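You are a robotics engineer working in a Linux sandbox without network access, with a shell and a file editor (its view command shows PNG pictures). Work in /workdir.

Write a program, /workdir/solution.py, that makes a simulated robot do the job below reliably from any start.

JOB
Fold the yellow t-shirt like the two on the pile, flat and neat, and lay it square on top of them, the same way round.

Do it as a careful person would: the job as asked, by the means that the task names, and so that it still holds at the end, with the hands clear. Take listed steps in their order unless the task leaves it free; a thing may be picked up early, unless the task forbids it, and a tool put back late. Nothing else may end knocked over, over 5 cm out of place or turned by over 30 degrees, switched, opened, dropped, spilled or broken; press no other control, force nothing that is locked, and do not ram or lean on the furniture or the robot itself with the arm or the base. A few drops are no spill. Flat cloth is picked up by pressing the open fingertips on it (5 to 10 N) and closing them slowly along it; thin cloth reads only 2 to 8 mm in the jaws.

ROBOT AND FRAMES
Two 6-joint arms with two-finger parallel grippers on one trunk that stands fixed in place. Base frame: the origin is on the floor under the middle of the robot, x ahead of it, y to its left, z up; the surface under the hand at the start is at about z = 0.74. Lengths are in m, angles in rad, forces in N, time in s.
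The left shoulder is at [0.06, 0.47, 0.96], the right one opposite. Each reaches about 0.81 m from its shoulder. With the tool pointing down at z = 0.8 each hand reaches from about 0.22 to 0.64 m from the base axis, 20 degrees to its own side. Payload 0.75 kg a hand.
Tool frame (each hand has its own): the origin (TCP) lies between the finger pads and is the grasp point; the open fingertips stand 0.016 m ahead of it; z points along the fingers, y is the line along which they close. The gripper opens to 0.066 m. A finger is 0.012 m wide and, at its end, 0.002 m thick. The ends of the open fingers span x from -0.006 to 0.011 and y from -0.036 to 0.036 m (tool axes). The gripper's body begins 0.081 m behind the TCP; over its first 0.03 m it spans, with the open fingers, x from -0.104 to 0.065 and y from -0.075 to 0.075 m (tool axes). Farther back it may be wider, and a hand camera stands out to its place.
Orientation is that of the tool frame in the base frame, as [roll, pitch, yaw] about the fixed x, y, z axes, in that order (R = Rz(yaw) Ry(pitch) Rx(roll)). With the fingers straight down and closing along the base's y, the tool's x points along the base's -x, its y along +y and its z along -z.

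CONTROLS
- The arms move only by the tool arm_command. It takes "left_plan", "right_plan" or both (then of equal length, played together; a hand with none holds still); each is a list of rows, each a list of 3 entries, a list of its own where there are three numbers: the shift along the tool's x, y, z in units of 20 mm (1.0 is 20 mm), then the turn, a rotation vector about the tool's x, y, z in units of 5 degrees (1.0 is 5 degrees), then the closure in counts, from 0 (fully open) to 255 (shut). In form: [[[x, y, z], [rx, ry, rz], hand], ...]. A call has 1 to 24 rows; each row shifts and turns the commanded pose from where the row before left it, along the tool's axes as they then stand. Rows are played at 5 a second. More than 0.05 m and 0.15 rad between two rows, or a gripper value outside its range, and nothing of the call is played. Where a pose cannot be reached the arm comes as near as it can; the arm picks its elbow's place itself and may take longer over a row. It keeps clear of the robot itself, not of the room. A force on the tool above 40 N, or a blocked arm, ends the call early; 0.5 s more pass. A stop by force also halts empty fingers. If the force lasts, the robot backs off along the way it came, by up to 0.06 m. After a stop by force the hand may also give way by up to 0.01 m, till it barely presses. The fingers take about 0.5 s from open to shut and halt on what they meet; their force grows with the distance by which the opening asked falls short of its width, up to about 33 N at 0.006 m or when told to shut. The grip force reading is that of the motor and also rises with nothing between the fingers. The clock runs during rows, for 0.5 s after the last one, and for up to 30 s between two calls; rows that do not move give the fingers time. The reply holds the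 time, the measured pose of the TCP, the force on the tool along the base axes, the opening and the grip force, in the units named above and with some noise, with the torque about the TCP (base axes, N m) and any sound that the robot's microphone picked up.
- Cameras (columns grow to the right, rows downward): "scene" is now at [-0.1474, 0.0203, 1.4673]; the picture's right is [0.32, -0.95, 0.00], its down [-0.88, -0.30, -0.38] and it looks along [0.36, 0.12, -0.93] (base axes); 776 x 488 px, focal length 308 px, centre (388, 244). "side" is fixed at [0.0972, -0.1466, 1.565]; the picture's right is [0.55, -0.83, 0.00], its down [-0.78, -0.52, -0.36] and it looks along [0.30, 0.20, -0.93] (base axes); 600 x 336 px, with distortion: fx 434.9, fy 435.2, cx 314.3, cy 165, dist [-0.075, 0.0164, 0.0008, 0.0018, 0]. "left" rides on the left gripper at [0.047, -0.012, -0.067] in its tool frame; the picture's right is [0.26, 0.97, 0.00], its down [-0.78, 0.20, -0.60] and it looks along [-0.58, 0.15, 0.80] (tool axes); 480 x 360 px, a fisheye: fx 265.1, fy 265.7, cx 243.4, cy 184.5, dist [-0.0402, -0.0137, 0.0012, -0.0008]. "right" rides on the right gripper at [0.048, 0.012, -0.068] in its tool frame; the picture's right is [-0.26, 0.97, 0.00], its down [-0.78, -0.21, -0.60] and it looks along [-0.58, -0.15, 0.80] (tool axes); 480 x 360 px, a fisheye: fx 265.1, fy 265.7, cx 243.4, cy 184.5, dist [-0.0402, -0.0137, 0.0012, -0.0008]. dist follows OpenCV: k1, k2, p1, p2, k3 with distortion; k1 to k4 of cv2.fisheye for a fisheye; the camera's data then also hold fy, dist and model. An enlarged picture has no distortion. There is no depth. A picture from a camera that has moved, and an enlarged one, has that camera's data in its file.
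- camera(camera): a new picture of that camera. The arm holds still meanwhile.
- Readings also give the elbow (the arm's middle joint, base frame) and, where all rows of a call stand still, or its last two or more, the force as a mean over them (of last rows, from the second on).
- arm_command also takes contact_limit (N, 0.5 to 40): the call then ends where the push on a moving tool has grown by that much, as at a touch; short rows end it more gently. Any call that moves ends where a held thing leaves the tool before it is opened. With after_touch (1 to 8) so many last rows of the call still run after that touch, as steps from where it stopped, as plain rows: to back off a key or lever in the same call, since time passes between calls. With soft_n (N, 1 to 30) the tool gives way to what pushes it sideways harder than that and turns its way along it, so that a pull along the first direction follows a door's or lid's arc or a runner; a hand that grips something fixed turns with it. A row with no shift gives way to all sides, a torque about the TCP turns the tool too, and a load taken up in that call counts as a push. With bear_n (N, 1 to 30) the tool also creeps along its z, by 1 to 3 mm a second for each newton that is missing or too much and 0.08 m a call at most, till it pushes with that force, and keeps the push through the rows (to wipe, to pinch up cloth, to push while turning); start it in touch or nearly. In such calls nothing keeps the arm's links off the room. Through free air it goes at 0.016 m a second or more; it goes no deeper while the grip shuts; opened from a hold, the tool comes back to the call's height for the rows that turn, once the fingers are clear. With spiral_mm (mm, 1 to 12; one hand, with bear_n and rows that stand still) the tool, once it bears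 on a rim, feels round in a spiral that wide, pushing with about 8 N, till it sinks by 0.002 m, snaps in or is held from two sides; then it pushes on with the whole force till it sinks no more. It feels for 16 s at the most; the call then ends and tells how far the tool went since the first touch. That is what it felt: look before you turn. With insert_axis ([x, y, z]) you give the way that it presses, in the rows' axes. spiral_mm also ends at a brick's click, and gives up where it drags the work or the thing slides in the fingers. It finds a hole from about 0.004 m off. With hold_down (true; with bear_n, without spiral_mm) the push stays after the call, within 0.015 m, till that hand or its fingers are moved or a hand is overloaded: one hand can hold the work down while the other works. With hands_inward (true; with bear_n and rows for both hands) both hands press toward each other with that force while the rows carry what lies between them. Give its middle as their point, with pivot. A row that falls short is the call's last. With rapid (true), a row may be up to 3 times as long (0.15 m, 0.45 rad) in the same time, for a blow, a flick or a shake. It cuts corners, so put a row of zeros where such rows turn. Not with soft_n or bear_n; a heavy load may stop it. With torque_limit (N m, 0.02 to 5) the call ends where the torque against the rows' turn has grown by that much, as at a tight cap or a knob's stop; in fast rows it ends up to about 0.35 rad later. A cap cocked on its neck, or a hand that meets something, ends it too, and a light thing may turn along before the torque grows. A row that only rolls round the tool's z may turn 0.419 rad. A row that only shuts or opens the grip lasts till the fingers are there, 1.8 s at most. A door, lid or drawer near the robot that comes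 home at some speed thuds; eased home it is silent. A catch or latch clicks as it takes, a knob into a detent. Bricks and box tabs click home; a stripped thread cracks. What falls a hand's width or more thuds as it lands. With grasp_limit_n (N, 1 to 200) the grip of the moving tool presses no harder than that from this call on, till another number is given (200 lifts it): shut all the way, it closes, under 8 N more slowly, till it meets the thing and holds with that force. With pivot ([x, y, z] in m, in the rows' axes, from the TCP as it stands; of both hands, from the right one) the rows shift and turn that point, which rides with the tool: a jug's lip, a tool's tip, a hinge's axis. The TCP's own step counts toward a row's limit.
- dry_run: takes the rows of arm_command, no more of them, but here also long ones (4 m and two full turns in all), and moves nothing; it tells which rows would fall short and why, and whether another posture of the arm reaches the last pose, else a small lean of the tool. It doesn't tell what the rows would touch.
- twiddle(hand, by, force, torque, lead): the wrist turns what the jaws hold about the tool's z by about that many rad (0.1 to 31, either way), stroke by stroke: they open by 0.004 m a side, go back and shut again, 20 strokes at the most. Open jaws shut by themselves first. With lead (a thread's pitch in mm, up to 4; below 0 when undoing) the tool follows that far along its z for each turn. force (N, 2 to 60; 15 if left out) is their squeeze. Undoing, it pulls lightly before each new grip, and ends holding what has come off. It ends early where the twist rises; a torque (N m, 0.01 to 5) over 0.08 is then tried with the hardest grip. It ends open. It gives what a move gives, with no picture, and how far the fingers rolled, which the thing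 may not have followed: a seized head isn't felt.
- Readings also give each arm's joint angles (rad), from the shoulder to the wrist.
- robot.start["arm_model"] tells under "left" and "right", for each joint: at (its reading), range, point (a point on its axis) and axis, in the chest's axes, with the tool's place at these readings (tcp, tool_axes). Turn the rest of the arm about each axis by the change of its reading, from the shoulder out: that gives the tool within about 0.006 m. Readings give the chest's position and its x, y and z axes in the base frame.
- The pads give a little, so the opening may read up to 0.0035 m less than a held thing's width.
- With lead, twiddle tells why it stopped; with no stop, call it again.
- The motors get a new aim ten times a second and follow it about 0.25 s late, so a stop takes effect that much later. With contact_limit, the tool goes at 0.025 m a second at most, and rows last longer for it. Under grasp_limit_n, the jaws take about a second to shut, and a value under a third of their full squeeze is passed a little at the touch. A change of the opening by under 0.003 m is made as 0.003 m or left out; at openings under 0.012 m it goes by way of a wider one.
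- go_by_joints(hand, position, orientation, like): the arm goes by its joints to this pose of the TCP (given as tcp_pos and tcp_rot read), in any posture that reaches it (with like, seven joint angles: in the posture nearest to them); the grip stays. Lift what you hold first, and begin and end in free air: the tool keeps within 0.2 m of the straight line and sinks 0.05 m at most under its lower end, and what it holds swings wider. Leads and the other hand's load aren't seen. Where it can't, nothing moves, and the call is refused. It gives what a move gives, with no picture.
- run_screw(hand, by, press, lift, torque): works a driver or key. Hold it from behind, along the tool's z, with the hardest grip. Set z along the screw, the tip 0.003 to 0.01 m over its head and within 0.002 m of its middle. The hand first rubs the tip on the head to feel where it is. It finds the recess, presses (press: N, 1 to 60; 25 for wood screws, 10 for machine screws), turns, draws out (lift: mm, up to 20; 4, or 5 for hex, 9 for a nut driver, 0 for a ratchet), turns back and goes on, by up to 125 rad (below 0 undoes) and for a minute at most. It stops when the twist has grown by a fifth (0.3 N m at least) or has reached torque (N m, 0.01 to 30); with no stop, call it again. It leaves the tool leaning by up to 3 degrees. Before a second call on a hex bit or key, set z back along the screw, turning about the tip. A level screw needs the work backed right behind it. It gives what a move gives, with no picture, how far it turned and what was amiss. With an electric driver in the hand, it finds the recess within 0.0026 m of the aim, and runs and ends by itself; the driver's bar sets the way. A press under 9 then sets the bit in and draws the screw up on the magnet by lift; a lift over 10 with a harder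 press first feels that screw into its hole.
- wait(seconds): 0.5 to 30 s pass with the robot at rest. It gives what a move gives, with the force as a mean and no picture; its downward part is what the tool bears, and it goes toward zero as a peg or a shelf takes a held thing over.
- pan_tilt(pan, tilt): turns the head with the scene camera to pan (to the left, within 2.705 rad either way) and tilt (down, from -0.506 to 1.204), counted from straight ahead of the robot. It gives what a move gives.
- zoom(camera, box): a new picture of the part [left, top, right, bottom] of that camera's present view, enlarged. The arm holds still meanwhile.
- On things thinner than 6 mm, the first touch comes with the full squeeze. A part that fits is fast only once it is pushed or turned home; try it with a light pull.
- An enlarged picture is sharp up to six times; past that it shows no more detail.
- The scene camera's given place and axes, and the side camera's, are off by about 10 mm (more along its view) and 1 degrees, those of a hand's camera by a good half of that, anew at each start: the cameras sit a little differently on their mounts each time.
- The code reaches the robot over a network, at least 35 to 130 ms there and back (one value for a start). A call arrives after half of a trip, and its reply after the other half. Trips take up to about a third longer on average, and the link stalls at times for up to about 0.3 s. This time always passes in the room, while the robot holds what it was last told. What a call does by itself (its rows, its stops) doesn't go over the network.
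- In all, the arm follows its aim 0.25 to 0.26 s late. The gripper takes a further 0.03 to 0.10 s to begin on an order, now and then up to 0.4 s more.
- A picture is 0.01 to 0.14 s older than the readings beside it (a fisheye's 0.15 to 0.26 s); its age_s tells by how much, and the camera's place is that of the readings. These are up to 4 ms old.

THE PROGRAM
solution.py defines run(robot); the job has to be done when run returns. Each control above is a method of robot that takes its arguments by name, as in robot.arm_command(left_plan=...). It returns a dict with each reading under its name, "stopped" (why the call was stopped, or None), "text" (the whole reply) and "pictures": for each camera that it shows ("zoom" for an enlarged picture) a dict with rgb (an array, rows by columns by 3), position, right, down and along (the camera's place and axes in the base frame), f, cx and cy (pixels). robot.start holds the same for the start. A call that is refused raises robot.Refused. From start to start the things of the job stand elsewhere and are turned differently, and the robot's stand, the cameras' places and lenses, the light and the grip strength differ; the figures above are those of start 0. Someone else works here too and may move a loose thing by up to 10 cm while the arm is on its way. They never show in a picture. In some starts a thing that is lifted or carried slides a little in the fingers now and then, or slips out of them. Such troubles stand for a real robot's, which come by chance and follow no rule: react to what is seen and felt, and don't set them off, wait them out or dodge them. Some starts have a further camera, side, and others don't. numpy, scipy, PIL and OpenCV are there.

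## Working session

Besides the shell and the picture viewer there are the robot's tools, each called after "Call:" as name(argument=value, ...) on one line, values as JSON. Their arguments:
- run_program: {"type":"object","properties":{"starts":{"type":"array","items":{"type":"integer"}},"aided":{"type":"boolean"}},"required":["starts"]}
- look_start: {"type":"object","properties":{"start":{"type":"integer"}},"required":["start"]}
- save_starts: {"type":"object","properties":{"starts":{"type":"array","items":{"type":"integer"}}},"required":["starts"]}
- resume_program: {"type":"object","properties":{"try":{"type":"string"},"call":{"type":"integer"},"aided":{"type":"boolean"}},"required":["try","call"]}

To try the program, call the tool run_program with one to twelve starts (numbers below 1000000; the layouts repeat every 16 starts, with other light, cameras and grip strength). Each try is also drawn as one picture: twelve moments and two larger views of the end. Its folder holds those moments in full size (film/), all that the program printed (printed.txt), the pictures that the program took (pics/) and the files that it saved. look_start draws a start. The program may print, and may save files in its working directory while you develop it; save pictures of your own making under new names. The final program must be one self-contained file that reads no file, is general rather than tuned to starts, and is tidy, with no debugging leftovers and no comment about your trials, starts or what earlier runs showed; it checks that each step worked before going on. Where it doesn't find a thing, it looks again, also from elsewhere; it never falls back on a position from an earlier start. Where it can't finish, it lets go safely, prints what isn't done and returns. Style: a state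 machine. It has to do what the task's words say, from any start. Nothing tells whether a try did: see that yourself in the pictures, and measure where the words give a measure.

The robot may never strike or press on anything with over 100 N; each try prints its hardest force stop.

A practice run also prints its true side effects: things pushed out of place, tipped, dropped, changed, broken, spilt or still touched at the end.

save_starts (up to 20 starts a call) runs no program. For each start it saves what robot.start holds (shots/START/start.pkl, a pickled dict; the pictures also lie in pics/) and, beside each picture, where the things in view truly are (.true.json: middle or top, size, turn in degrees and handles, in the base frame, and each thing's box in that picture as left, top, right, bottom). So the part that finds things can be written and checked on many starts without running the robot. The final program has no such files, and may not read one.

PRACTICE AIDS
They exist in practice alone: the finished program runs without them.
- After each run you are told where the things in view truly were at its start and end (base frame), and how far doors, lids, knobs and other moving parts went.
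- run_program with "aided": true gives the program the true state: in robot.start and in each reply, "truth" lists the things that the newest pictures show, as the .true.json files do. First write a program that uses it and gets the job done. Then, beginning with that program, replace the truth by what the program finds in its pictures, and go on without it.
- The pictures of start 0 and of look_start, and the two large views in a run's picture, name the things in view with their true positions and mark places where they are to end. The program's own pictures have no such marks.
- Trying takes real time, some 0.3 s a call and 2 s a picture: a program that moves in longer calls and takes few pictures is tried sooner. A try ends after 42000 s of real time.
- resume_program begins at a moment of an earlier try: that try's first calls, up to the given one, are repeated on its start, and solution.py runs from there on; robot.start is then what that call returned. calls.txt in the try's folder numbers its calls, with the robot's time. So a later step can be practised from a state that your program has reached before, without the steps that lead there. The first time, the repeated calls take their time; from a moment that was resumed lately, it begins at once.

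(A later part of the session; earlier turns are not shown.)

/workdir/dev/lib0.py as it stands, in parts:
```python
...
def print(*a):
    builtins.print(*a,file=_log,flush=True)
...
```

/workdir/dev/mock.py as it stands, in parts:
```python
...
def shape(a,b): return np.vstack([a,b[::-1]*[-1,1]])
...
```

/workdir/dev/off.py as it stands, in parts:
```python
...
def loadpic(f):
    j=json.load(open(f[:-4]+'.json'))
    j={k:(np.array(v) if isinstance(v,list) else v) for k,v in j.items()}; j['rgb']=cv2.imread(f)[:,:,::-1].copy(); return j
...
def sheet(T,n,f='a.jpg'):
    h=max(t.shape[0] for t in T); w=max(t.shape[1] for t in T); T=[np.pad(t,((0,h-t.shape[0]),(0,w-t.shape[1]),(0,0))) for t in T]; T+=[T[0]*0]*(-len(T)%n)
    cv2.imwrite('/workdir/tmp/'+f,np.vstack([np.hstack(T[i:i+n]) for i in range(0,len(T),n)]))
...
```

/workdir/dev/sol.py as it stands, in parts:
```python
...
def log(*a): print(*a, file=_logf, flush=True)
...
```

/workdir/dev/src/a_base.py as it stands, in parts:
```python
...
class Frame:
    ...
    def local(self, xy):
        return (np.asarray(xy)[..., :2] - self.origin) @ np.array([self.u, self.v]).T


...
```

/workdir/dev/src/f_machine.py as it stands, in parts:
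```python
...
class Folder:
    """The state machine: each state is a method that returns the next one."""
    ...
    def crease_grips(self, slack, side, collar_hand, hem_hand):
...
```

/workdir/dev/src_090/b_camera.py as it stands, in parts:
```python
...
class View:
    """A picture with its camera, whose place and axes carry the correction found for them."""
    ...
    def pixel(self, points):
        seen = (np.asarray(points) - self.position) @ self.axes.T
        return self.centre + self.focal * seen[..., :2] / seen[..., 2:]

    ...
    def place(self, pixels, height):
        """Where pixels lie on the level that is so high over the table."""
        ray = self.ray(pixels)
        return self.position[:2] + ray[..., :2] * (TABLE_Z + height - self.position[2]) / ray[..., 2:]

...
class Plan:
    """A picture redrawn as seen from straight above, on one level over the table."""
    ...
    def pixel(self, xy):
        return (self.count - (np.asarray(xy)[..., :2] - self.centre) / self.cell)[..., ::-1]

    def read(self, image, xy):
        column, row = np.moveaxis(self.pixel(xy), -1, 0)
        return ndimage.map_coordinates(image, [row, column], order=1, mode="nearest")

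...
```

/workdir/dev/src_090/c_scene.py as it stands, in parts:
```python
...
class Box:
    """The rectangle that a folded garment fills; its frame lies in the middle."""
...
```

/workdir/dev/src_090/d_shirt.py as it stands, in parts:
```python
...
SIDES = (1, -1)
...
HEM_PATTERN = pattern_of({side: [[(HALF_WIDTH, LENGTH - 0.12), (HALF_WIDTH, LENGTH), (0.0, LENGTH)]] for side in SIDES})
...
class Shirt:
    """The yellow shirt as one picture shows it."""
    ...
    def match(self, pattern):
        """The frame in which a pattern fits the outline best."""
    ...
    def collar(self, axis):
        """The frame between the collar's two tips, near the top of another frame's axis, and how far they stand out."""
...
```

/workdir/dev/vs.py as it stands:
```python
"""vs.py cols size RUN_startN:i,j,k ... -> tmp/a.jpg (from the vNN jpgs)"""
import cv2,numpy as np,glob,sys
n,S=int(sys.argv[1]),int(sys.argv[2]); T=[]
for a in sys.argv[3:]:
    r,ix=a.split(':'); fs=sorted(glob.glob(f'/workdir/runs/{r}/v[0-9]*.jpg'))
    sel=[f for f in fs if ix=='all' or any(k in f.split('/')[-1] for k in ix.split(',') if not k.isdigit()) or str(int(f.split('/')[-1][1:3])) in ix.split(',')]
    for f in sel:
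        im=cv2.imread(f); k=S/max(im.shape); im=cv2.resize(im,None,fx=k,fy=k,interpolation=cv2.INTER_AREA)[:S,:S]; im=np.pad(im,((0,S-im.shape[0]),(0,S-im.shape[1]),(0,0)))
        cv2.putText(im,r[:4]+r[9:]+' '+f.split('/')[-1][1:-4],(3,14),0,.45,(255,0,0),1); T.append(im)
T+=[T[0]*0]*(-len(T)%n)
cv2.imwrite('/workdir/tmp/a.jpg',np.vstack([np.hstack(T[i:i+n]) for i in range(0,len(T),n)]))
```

```bash
cd /workdir/dev; cat off.py; cat > x336.py <<'EOF'
from off import *
sol.log=lambda *a:None
T=[]
d='/workdir/runs/090_start336/pics/'
def shirt(n,h=.004):
    v=View(loadpic(d+f'{n:03d}_zoom.png')); c=v.place(np.array(v.rgb.shape[1::-1])/2,0); return Shirt(Plan(v,c,.26,.00125,h))
S=shirt(147); hem=S.match(HEM_PATTERN); col=S.collar(hem.frame); print(hem.score,col.score,hem.frame.local(col.frame.origin),hem.frame.local(S.print_centre),hem.frame.origin,hem.frame.v)
im=S.plan.rgb.copy()
class M: pass
m=M(); m.shirt=S; m.collar=col.frame; m.frame=hem.frame
for side in SIDES:
    for g in Folder.crease_grips(m,.5,side,'left','right').values(): cv2.circle(im,tuple(int(x) for x in S.plan.pixel(g.meet)),4,(255,0,0),-1)
cv2.circle(im,tuple(int(x) for x in S.plan.pixel(col.frame.origin)),4,(0,255,0),-1); T.append(cv2.resize(im,None,fx=1.3,fy=1.3)[:,:,::-1])
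for n in (170,206):
    S=shirt(n); T.append(cv2.resize(S.plan.rgb,None,fx=1.3,fy=1.3)[:,:,::-1])
    if n==170:
        b=Box(S.outline,[-1,0]); print(b.size,b.frame.local(S.print_centre),b.frame.origin)
sheet(T,3)
EOF
python3 x336.py; cp ../tmp/a.jpg ../tmp/b.jpg; ls ../runs/087*; cd ..; python3 dev/vs.py 4 390 $(basename runs/087*):all
```

```text
import sys,os; sys.path.insert(0,'/workdir/dev'); os.chdir('/workdir/tmp')
from sol import *
import pickle,json,glob,re
def loadpic(f):
    j=json.load(open(f[:-4]+'.json'))
    j={k:(np.array(v) if isinstance(v,list) else v) for k,v in j.items()}; j['rgb']=cv2.imread(f)[:,:,::-1].copy(); return j
def zooms(run): return sorted(glob.glob(f'/workdir/runs/{run}/pics/*zoom.png'))
def draw(im,P,xy,c,closed=True): cv2.polylines(im,[np.round(P.pixel(xy)).astype(np.int32)],closed,c,1)
def dots(im,P,xy,c,r=2):
    for p in np.round(P.pixel(np.reshape(xy,(-1,2)))).astype(int): cv2.circle(im,tuple(int(v) for v in p),r,c,-1)
def sheet(T,n,f='a.jpg'):
    h=max(t.shape[0] for t in T); w=max(t.shape[1] for t in T); T=[np.pad(t,((0,h-t.shape[0]),(0,w-t.shape[1]),(0,0))) for t in T]; T+=[T[0]*0]*(-len(T)%n)
    cv2.imwrite('/workdir/tmp/'+f,np.vstack([np.hstack(T[i:i+n]) for i in range(0,len(T),n)]))
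def ck(run,n):
    m=object.__new__(Folder); m.robot=None; restore(m,f'/workdir/runs/{run}/ck{n:03d}.pkl'); return m
def cks(run): return [int(f[-7:-4]) for f in sorted(glob.glob(f'/workdir/runs/{run}/ck*.pkl'))]
calls.txt
film
film.png
log.txt
mont0.jpg
pics
printed.txt
solution.py
unpatted.pkl
v00_lay_on_pile.jpg
v01_packet.jpg
v02_over.jpg
v03_laid.jpg
v04_flatten.jpg
v05_flatten.jpgTraceback (most recent call last):
  File "/workdir/dev/x336.py", line 2, in <module>
    sol.log=lambda *a:None
    ^^^
NameError: name 'sol' is not defined
```

View /workdir/tmp/b.jpg

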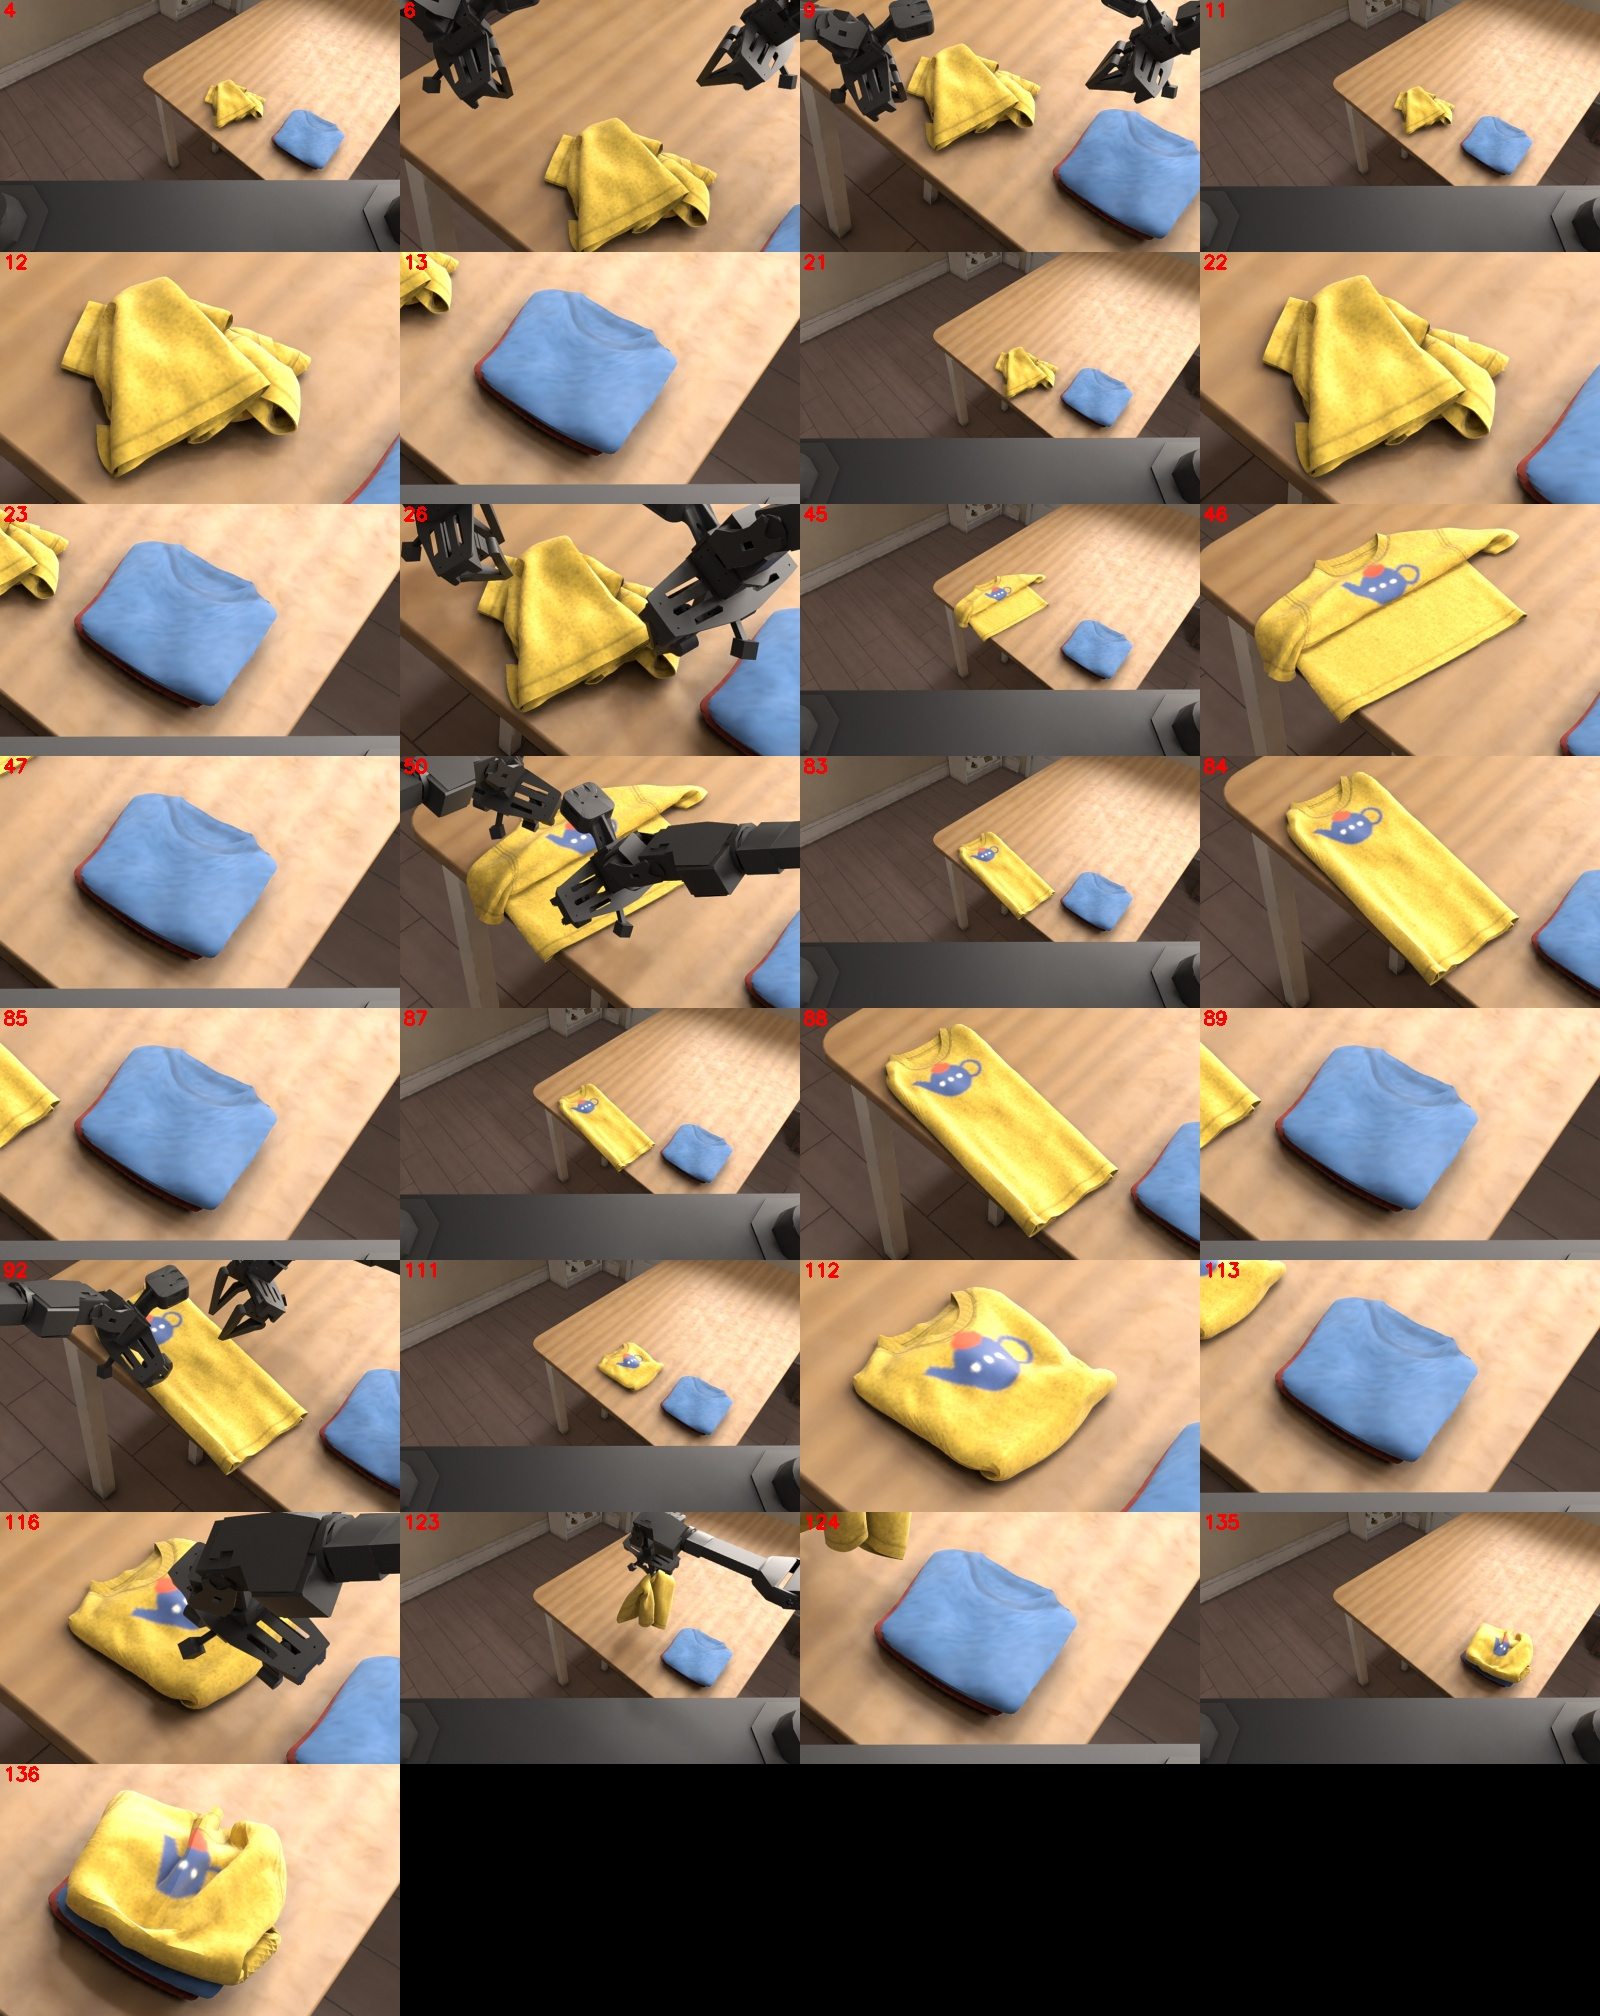

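View /workdir/tmp/a.jpg

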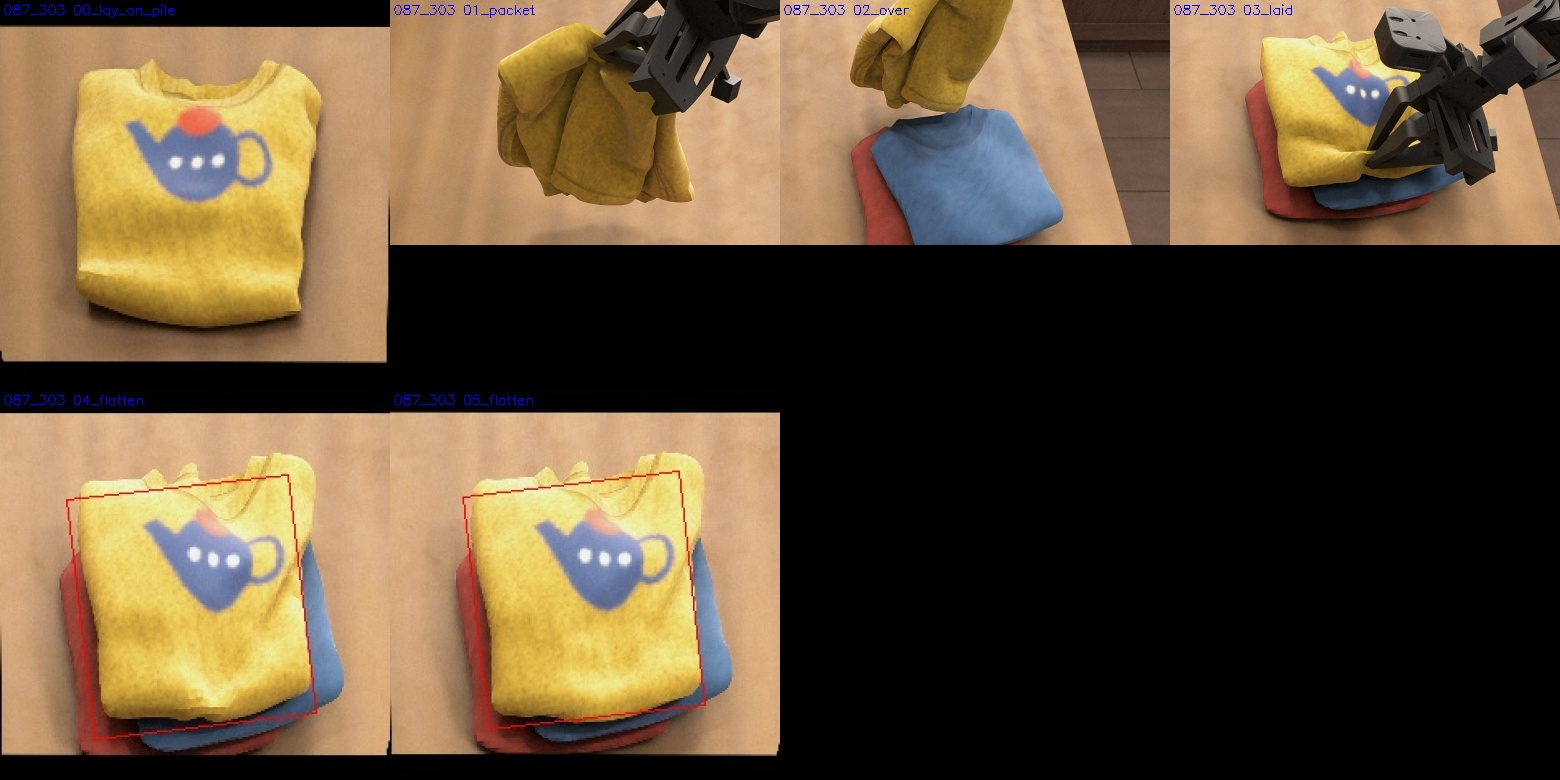

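```bash
cd /workdir/dev; sed -i 's/^sol.log=.*//' x336.py; python3 x336.py
```

```text
0.8764458823873841 0.009846443482367772 [ 0.01  -0.006] [0.001 0.113] [0.692 0.047] [-0.998 -0.061]
[0.177 0.407] [-0.044 -0.096] [0.464 0.059]
```

View /workdir/tmp/a.jpg

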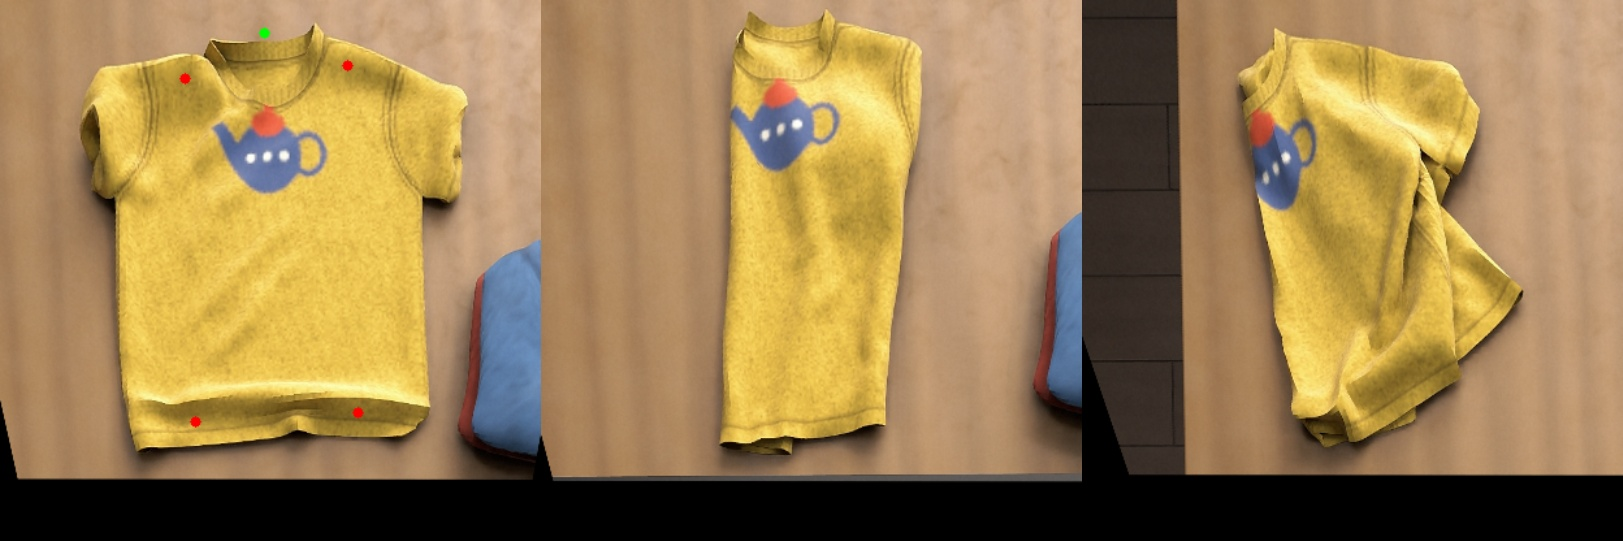

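```bash
cd /workdir; ls runs/090_start329/film; cat dev/src/c_scene.py; grep -h "piles" runs/089_start3*/log.txt | awk '{print}' | head -0
```

```text
00_0s.png
01_17s.png
02_28s.png
03_48s.png
04_59s.png
05_77s.png
06_87s.png
07_107s.png
08_121s.png
09_147s.png
10_164s.png
11_195s.png
# ---------------------------------------------------------------- what lies on the table

def colour_logs(rgb, blur=0.8):
    return np.log(cv2.GaussianBlur(rgb.astype(np.float32), (0, 0), blur) + 8).transpose(2, 0, 1)


def disc(radius):
    return cv2.getStructuringElement(cv2.MORPH_ELLIPSE, (2 * int(radius) + 1,) * 2)


def largest_contour(mask):
    contours = cv2.findContours(mask.astype(np.uint8), cv2.RETR_EXTERNAL, cv2.CHAIN_APPROX_NONE)[0]
    return max(contours, key=cv2.contourArea)[:, 0] if contours else np.zeros((0, 2), np.int32)


def area_of(outline):
    return cv2.contourArea(outline.astype(np.float32)) if len(outline) > 2 else 0.0


def find_table(plan, inside):
    """The corners of the table around a point: each side is the longest straight edge at which light wood ends."""
    _, green, blue = colour_logs(plan.rgb, 1.2)
    fall = np.dstack(np.gradient(3 * green - 2 * blue))
    edge = (np.linalg.norm(fall, axis=-1) > 0.06) & (green > np.percentile(green, 75) - 0.8)
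    edge &= ndimage.binary_erosion(plan.rgb.any(-1) & (blue_mask(plan) == 0), disc(4))
    points, facing = plan.xy[edge] - inside, angle_of(fall[edge].T)
    turns, marks = np.radians(np.arange(360)), np.arange(0.05, 1.2, plan.cell)
    votes = [np.histogram(points[np.abs(wrap(facing - turn)) < 0.3] @ heading(turn), marks)[0] for turn in turns]
    votes = ndimage.convolve1d(votes, [1, 2, 2, 1], axis=1)
    first = votes.max(1).reshape(4, 90).sum(0).argmax()
    normals, distances = [], []
    for near in (first + 90 * np.arange(4)[:, None] + np.arange(-3, 4)) % 360:
        best = near[votes[near].max(1).argmax()]
        normals.append(heading(turns[best]))
        distances.append(marks[votes[best].argmax() + 1 if votes[best].max() * plan.cell > 1.0 else -1])
    return inside + [np.linalg.solve([normals[i - 1], normals[i]], [distances[i - 1], distances[i]]) for i in range(4)]


def yellow_mask(plan):
    """What is yellower than the table around it, which turns yellowish in strong light; gaps in glare are closed."""
    red, green, blue = colour_logs(plan.rgb)
    yellow = 2 * green - red - blue
    small = cv2.resize(yellow, None, fx=plan.cell / 0.008, fy=plan.cell / 0.008, interpolation=cv2.INTER_AREA)
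    bare = (small < 0.33) & (small > -0.02)
    for _ in range(3):
        weight = cv2.GaussianBlur(bare.astype(np.float32), (0, 0), 5)
        level = cv2.GaussianBlur(small * bare, (0, 0), 5) / (weight + 1e-3)
        bare &= small < level + 0.1
    excess = yellow - cv2.resize(level, yellow.shape[::-1])
    glare = plan.rgb[..., 1] > 248
    mask = cv2.morphologyEx((excess > np.where(glare, 0.17, 0.27)).astype(np.uint8), cv2.MORPH_OPEN, disc(1))
    return mask | glare & cv2.morphologyEx(mask, cv2.MORPH_CLOSE, disc(0.015 / plan.cell))


def blue_mask(plan):
    red, _, blue = colour_logs(plan.rgb)
    return cv2.morphologyEx((blue - red > 0.12).astype(np.uint8), cv2.MORPH_OPEN, disc(1))


def resampled(outline, step=0.003):
    """A closed outline with evenly spaced points, running counter-clockwise."""
    if cv2.contourArea(outline.astype(np.float32), oriented=True) < 0:
        outline = outline[::-1]
    closed = ndimage.gaussian_filter1d(outline, 1.0, axis=0, mode="wrap")
    closed = np.vstack([closed, closed[:1]])
    run = np.r_[0, np.cumsum(np.linalg.norm(np.diff(closed, axis=0), axis=1))]
    marks = np.arange(0, run[-1], step)
    return np.stack([np.interp(marks, run, column) for column in closed.T], 1)


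def outward_normals(outline, span=3):
    tangent = np.roll(outline, -span, axis=0) - np.roll(outline, span, axis=0)
    return np.stack([tangent[:, 1], -tangent[:, 0]], 1) / (np.linalg.norm(tangent, axis=1)[:, None] + 1e-9)


def true_outline(plan, outline, thickness):
    """A thick thing's outline without what its rounded edge hides behind it in a slanted view."""
    normals = outward_normals(outline, 5)
    slant = ((outline - plan.view.position[:2]) * normals).sum(1) / (plan.view.position[2] - TABLE_Z)
    return outline - normals * (thickness / 2 * (np.hypot(1, slant) - 1))[:, None]


def extent_of(outline, frame):
    """The lowest and the highest (u, v) of an outline, without its small bumps."""
    return np.percentile(frame.local(outline), [6, 94], axis=0)


class Box:
    """The rectangle that a folded garment fills; its frame lies in the middle."""

    def __init__(self, outline, along):
        turns = angle_of(along) + np.radians(np.arange(-45, 45, 0.5))
        normals = outward_normals(outline, 6)
        bearings = np.arctan2(normals[:, 1], normals[:, 0])
        votes = np.exp(-(wrap(bearings - turns[:, None], np.pi / 2) / 0.15) ** 2).sum(1)
        frame = Frame(outline.mean(0), heading(turns[votes.argmax()]))
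        low, high = extent_of(outline, frame)
        self.frame = Frame(frame.world((low + high) / 2), frame.v)
        self.size = high - low
        self.outline = outline

    def corners(self, margin=0.0):
        return self.frame.world(np.array([[-1, -1], [1, -1], [1, 1], [-1, 1]]) * (self.size / 2 + margin))


def find_pile(view, centre, half, cell):
    """The top shirt of the pile; its collar is at the end with cut corners and a seam on top."""
    plan = Plan(view, centre, half, cell, 0.75 * PILE_HEIGHT)
    outline = plan.world(largest_contour(blue_mask(plan)))
    if not 0.022 < area_of(outline) < 0.055:
        return None
    outline = true_outline(plan, resampled(outline), PILE_HEIGHT / 2)
    box = Box(outline, [1, 0])
    green = colour_logs(plan.rgb, 0.0015 / cell)[1]
    seams = np.abs(cv2.Laplacian(green, -1))
    inner = plan.fill(box.corners(-0.02))
    gaps = cKDTree(outline).query(box.corners())[0]
    gaps = gaps + np.roll(gaps, -1)
    ends = (box.corners() + np.roll(box.corners(), -1, axis=0)) / 2
    lines = np.array([seams[inner & (np.linalg.norm(plan.xy - end, axis=-1) < 0.055)].mean() for end in ends])
    log("   pile ends", 1000 * gaps, lines / lines.mean())  #D
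    return Box(outline, box.frame.origin - ends[(gaps * lines).argmax()])
```

View /workdir/runs/090_start329/film.png

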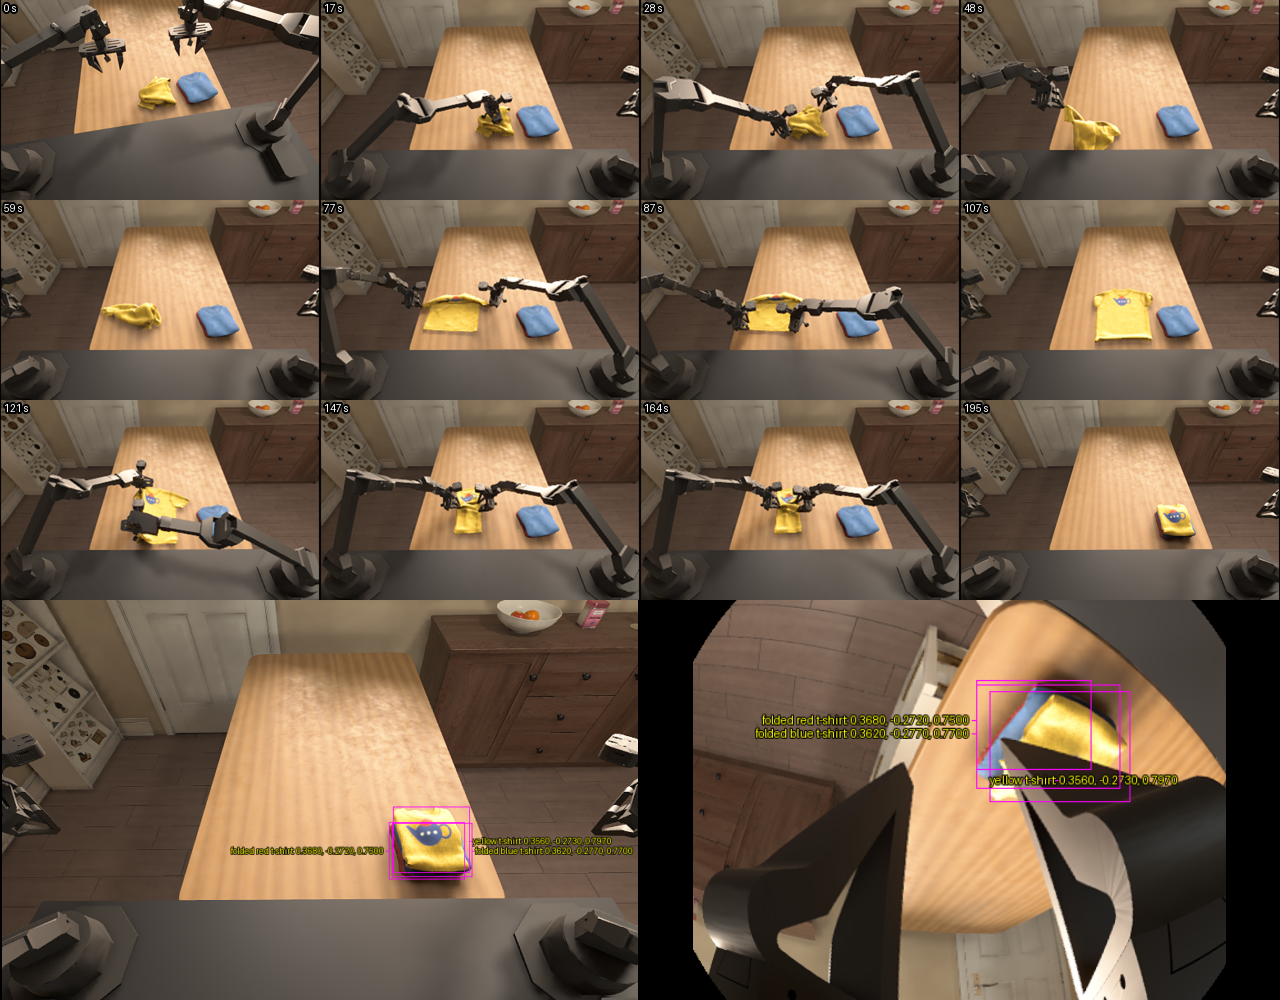

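```bash
cd /workdir; cat > dev/layf.py <<'EOF'
import glob,re,numpy as np
for f in sorted(glob.glob('/workdir/runs/08[1249]_*/log.txt')):
    s=open(f).read()
    if 'STATE flatten' not in s: continue
    a=s.rindex('STATE lay_on_pile'); b=s.index('STATE flatten',a); c=s.find('STATE',b+10)
    L=[l for l in s[a:b].splitlines() if l.startswith('  . ')]; P=[l for l in s[b:c].splitlines() if l.startswith('  . ')]
    g=lambda l:' '.join(f"{h}z{(float(z)-.78)*1000:.0f} lag{lz} F{fz}" for h,z,lz,fz in re.findall(r'([lr]):\[ *\S+ +\S+ +(\S+?) *\] lag\[ *\S+ +\S+ +(\S+?)\] F\[ *\S+ +\S+ +(\S+?)\]',l))
    r=re.findall(r'result size.*',s); n=int(f.split('start')[1].split('/')[0])
    print(f.split('/')[-2],f'L{n%16:<2}',g(L[-2]),'|',r[0][7:75] if r else '')
EOF
python3 dev/layf.py
```

```text
081_start273 L1  lz30 lag7 F6 rz29 lag-4 F-8 | size [-0.001  0.003] low [-0.013  0.007] high [-0.014  0.01 ] turn 2
081_start274 L2  lz15 lag-16 F-5 rz20 lag-4 F-7 | size [0.005 0.004] low [-0.007  0.003] high [-0.002  0.007] turn -5.
081_start275 L3  lz39 lag6 F2 rz27 lag3 F4 | size [-0.005  0.01 ] low [-0.015 -0.002] high [-0.02   0.008] turn 1
081_start276 L4  lz20 lag-9 F-6 rz31 lag4 F4 | size [0.005 0.016] low [-0.009 -0.004] high [-0.004  0.012] turn 3.0
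081_start277 L5  lz23 lag-6 F-6 rz32 lag5 F3 | size [ 0.012 -0.004] low [-0.008 -0.   ] high [ 0.004 -0.005] turn -
081_start278 L6  lz20 lag-10 F-7 rz28 lag2 F-8 | size [0.001 0.017] low [-0.001 -0.002] high [0.001 0.016] turn -1.0 
081_start279 L7  lz33 lag2 F0 rz25 lag0 F-7 | size [0.03  0.006] low [-0.014 -0.002] high [0.016 0.004] turn 2.0 o
081_start280 L8  lz20 lag-13 F-6 rz27 lag4 F2 | size [0.005 0.006] low [-0.003  0.   ] high [0.002 0.006] turn 1.0 o
081_start281 L9  lz34 lag3 F4 rz30 lag6 F2 | size [0.017 0.006] low [-0.008 -0.006] high [ 0.009 -0.   ] turn -2.
081_start283 L11 lz20 lag-8 F-4 rz30 lag2 F3 | size [-0.004  0.008] low [-0.003  0.001] high [-0.007  0.009] turn 0
081_start284 L12 lz35 lag5 F4 rz23 lag-3 F-6 | size [0.012 0.004] low [-0.008 -0.006] high [ 0.003 -0.002] turn -2.
081_start285 L13 lz29 lag-4 F4 rz29 lag7 F4 | size [0.011 0.004] low [-0.003  0.002] high [0.008 0.006] turn 0.0 o
082_start286 L14 lz19 lag-14 F-6 rz24 lag1 F-3 | size [0.005 0.016] low [ 0.004 -0.019] high [ 0.009 -0.003] turn -8.
082_start288 L0  lz19 lag-10 F-7 rz28 lag2 F-7 | size [0.002 0.015] low [ 0.003 -0.004] high [0.005 0.01 ] turn -2.0 
082_start289 L1  lz26 lag0 F-1 rz28 lag-2 F-6 | size [-0.015  0.011] low [0.006 0.   ] high [-0.009  0.011] turn 0.0
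082_start290 L2  lz26 lag-5 F-3 rz20 lag-5 F-8 | size [ 0.009 -0.002] low [-0.012 -0.   ] high [-0.003 -0.002] turn 1
082_start291 L3  lz39 lag6 F3 rz28 lag5 F6 | size [-0.007  0.01 ] low [-0.01  -0.002] high [-0.017  0.008] turn 2
082_start293 L5  lz36 lag10 F1 rz36 lag7 F3 | size [0.03  0.029] low [-0.012 -0.02 ] high [0.018 0.009] turn -0.0 
082_start295 L7  lz26 lag-3 F-5 rz31 lag3 F-6 | size [0.009 0.012] low [-0.003 -0.007] high [0.006 0.005] turn -4.0 
082_start296 L8  lz19 lag-12 F-6 rz32 lag6 F3 | size [0.011 0.002] low [-0.003 -0.006] high [ 0.007 -0.003] turn -14
082_start297 L9  lz37 lag6 F3 rz29 lag4 F3 | size [-0.005  0.008] low [-0.012 -0.004] high [-0.016  0.004] turn -
082_start299 L11 lz21 lag-9 F-6 rz29 lag4 F3 | size [0.01  0.009] low [-0.004 -0.003] high [0.006 0.007] turn 2.0 o
084_start302 L14 lz20 lag-12 F-7 rz26 lag2 F-3 | size [0.012 0.002] low [-0.016 -0.01 ] high [-0.004 -0.008] turn -1.
084_start303 L15 lz24 lag-6 F-2 rz29 lag2 F-5 | size [0.006 0.005] low [-0.004 -0.001] high [0.003 0.004] turn 0.0 o
084_start304 L0  lz21 lag-12 F-8 rz27 lag4 F-7 | size [0.009 0.002] low [-0.004 -0.   ] high [0.004 0.002] turn -2.0 
084_start306 L2  lz15 lag-15 F-3 rz19 lag-7 F-8 | size [0.032 0.002] low [-0.015  0.   ] high [0.017 0.002] turn 2.0 o
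084_start307 L3  lz31 lag-1 F6 rz26 lag2 F-3 | size [0.014 0.018] low [-0.012 -0.009] high [0.002 0.009] turn -4.0 
084_start308 L4  lz22 lag-8 F-4 rz30 lag4 F3 | size [0.003 0.011] low [-0.015 -0.007] high [-0.012  0.004] turn 4.0
084_start309 L5  lz27 lag-5 F-5 rz29 lag5 F4 | size [0.004 0.006] low [ 0.001 -0.001] high [0.005 0.005] turn -4.0 
084_start310 L6  lz20 lag-11 F-6 rz32 lag7 F4 | size [0.007 0.007] low [0.005 0.006] high [0.012 0.014] turn -1.0 ou
084_start311 L7  lz27 lag-2 F-3 rz32 lag6 F4 | size [0.005 0.006] low [-0.008  0.001] high [-0.003  0.007] turn -1.
084_start312 L8  lz19 lag-13 F-8 rz31 lag7 F3 | size [0.015 0.001] low [-0.01   0.004] high [0.006 0.005] turn -5.0 
084_start313 L9  lz33 lag5 F3 rz27 lag-1 F-6 | size [0.002 0.006] low [ 0.005 -0.006] high [ 0.007 -0.   ] turn -6.
089_start10 L10 rz22 lag-6 F-1 | size [-0.009 -0.001] low [0.017 0.015] high [0.009 0.014] turn 3.0 o
089_start279 L7  lz34 lag4 F-3 rz30 lag3 F-8 | size [0.017 0.011] low [-0.007 -0.003] high [0.01  0.008] turn 1.0 o
089_start306 L2  lz17 lag-11 F-6 rz20 lag-8 F-8 | size [0.01 0.  ] low [-0.014  0.001] high [-0.004  0.001] turn -2.0 
089_start316 L12 lz37 lag6 F3 rz22 lag-4 F-6 | size [-0.009  0.004] low [ 0.006 -0.008] high [-0.003 -0.004] turn -
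089_start317 L13 lz32 lag2 F4 rz31 lag4 F5 | size [-0.01   0.008] low [-0.007 -0.004] high [-0.018  0.004] turn 4
089_start319 L15 lz24 lag-6 F-5 rz27 lag1 F-4 | size [0.001 0.007] low [-0.006 -0.001] high [-0.005  0.006] turn -1.
089_start320 L0  lz31 lag2 F0 rz29 lag2 F-7 | size [-0.002  0.002] low [0.007 0.007] high [0.005 0.009] turn -3.0 
```

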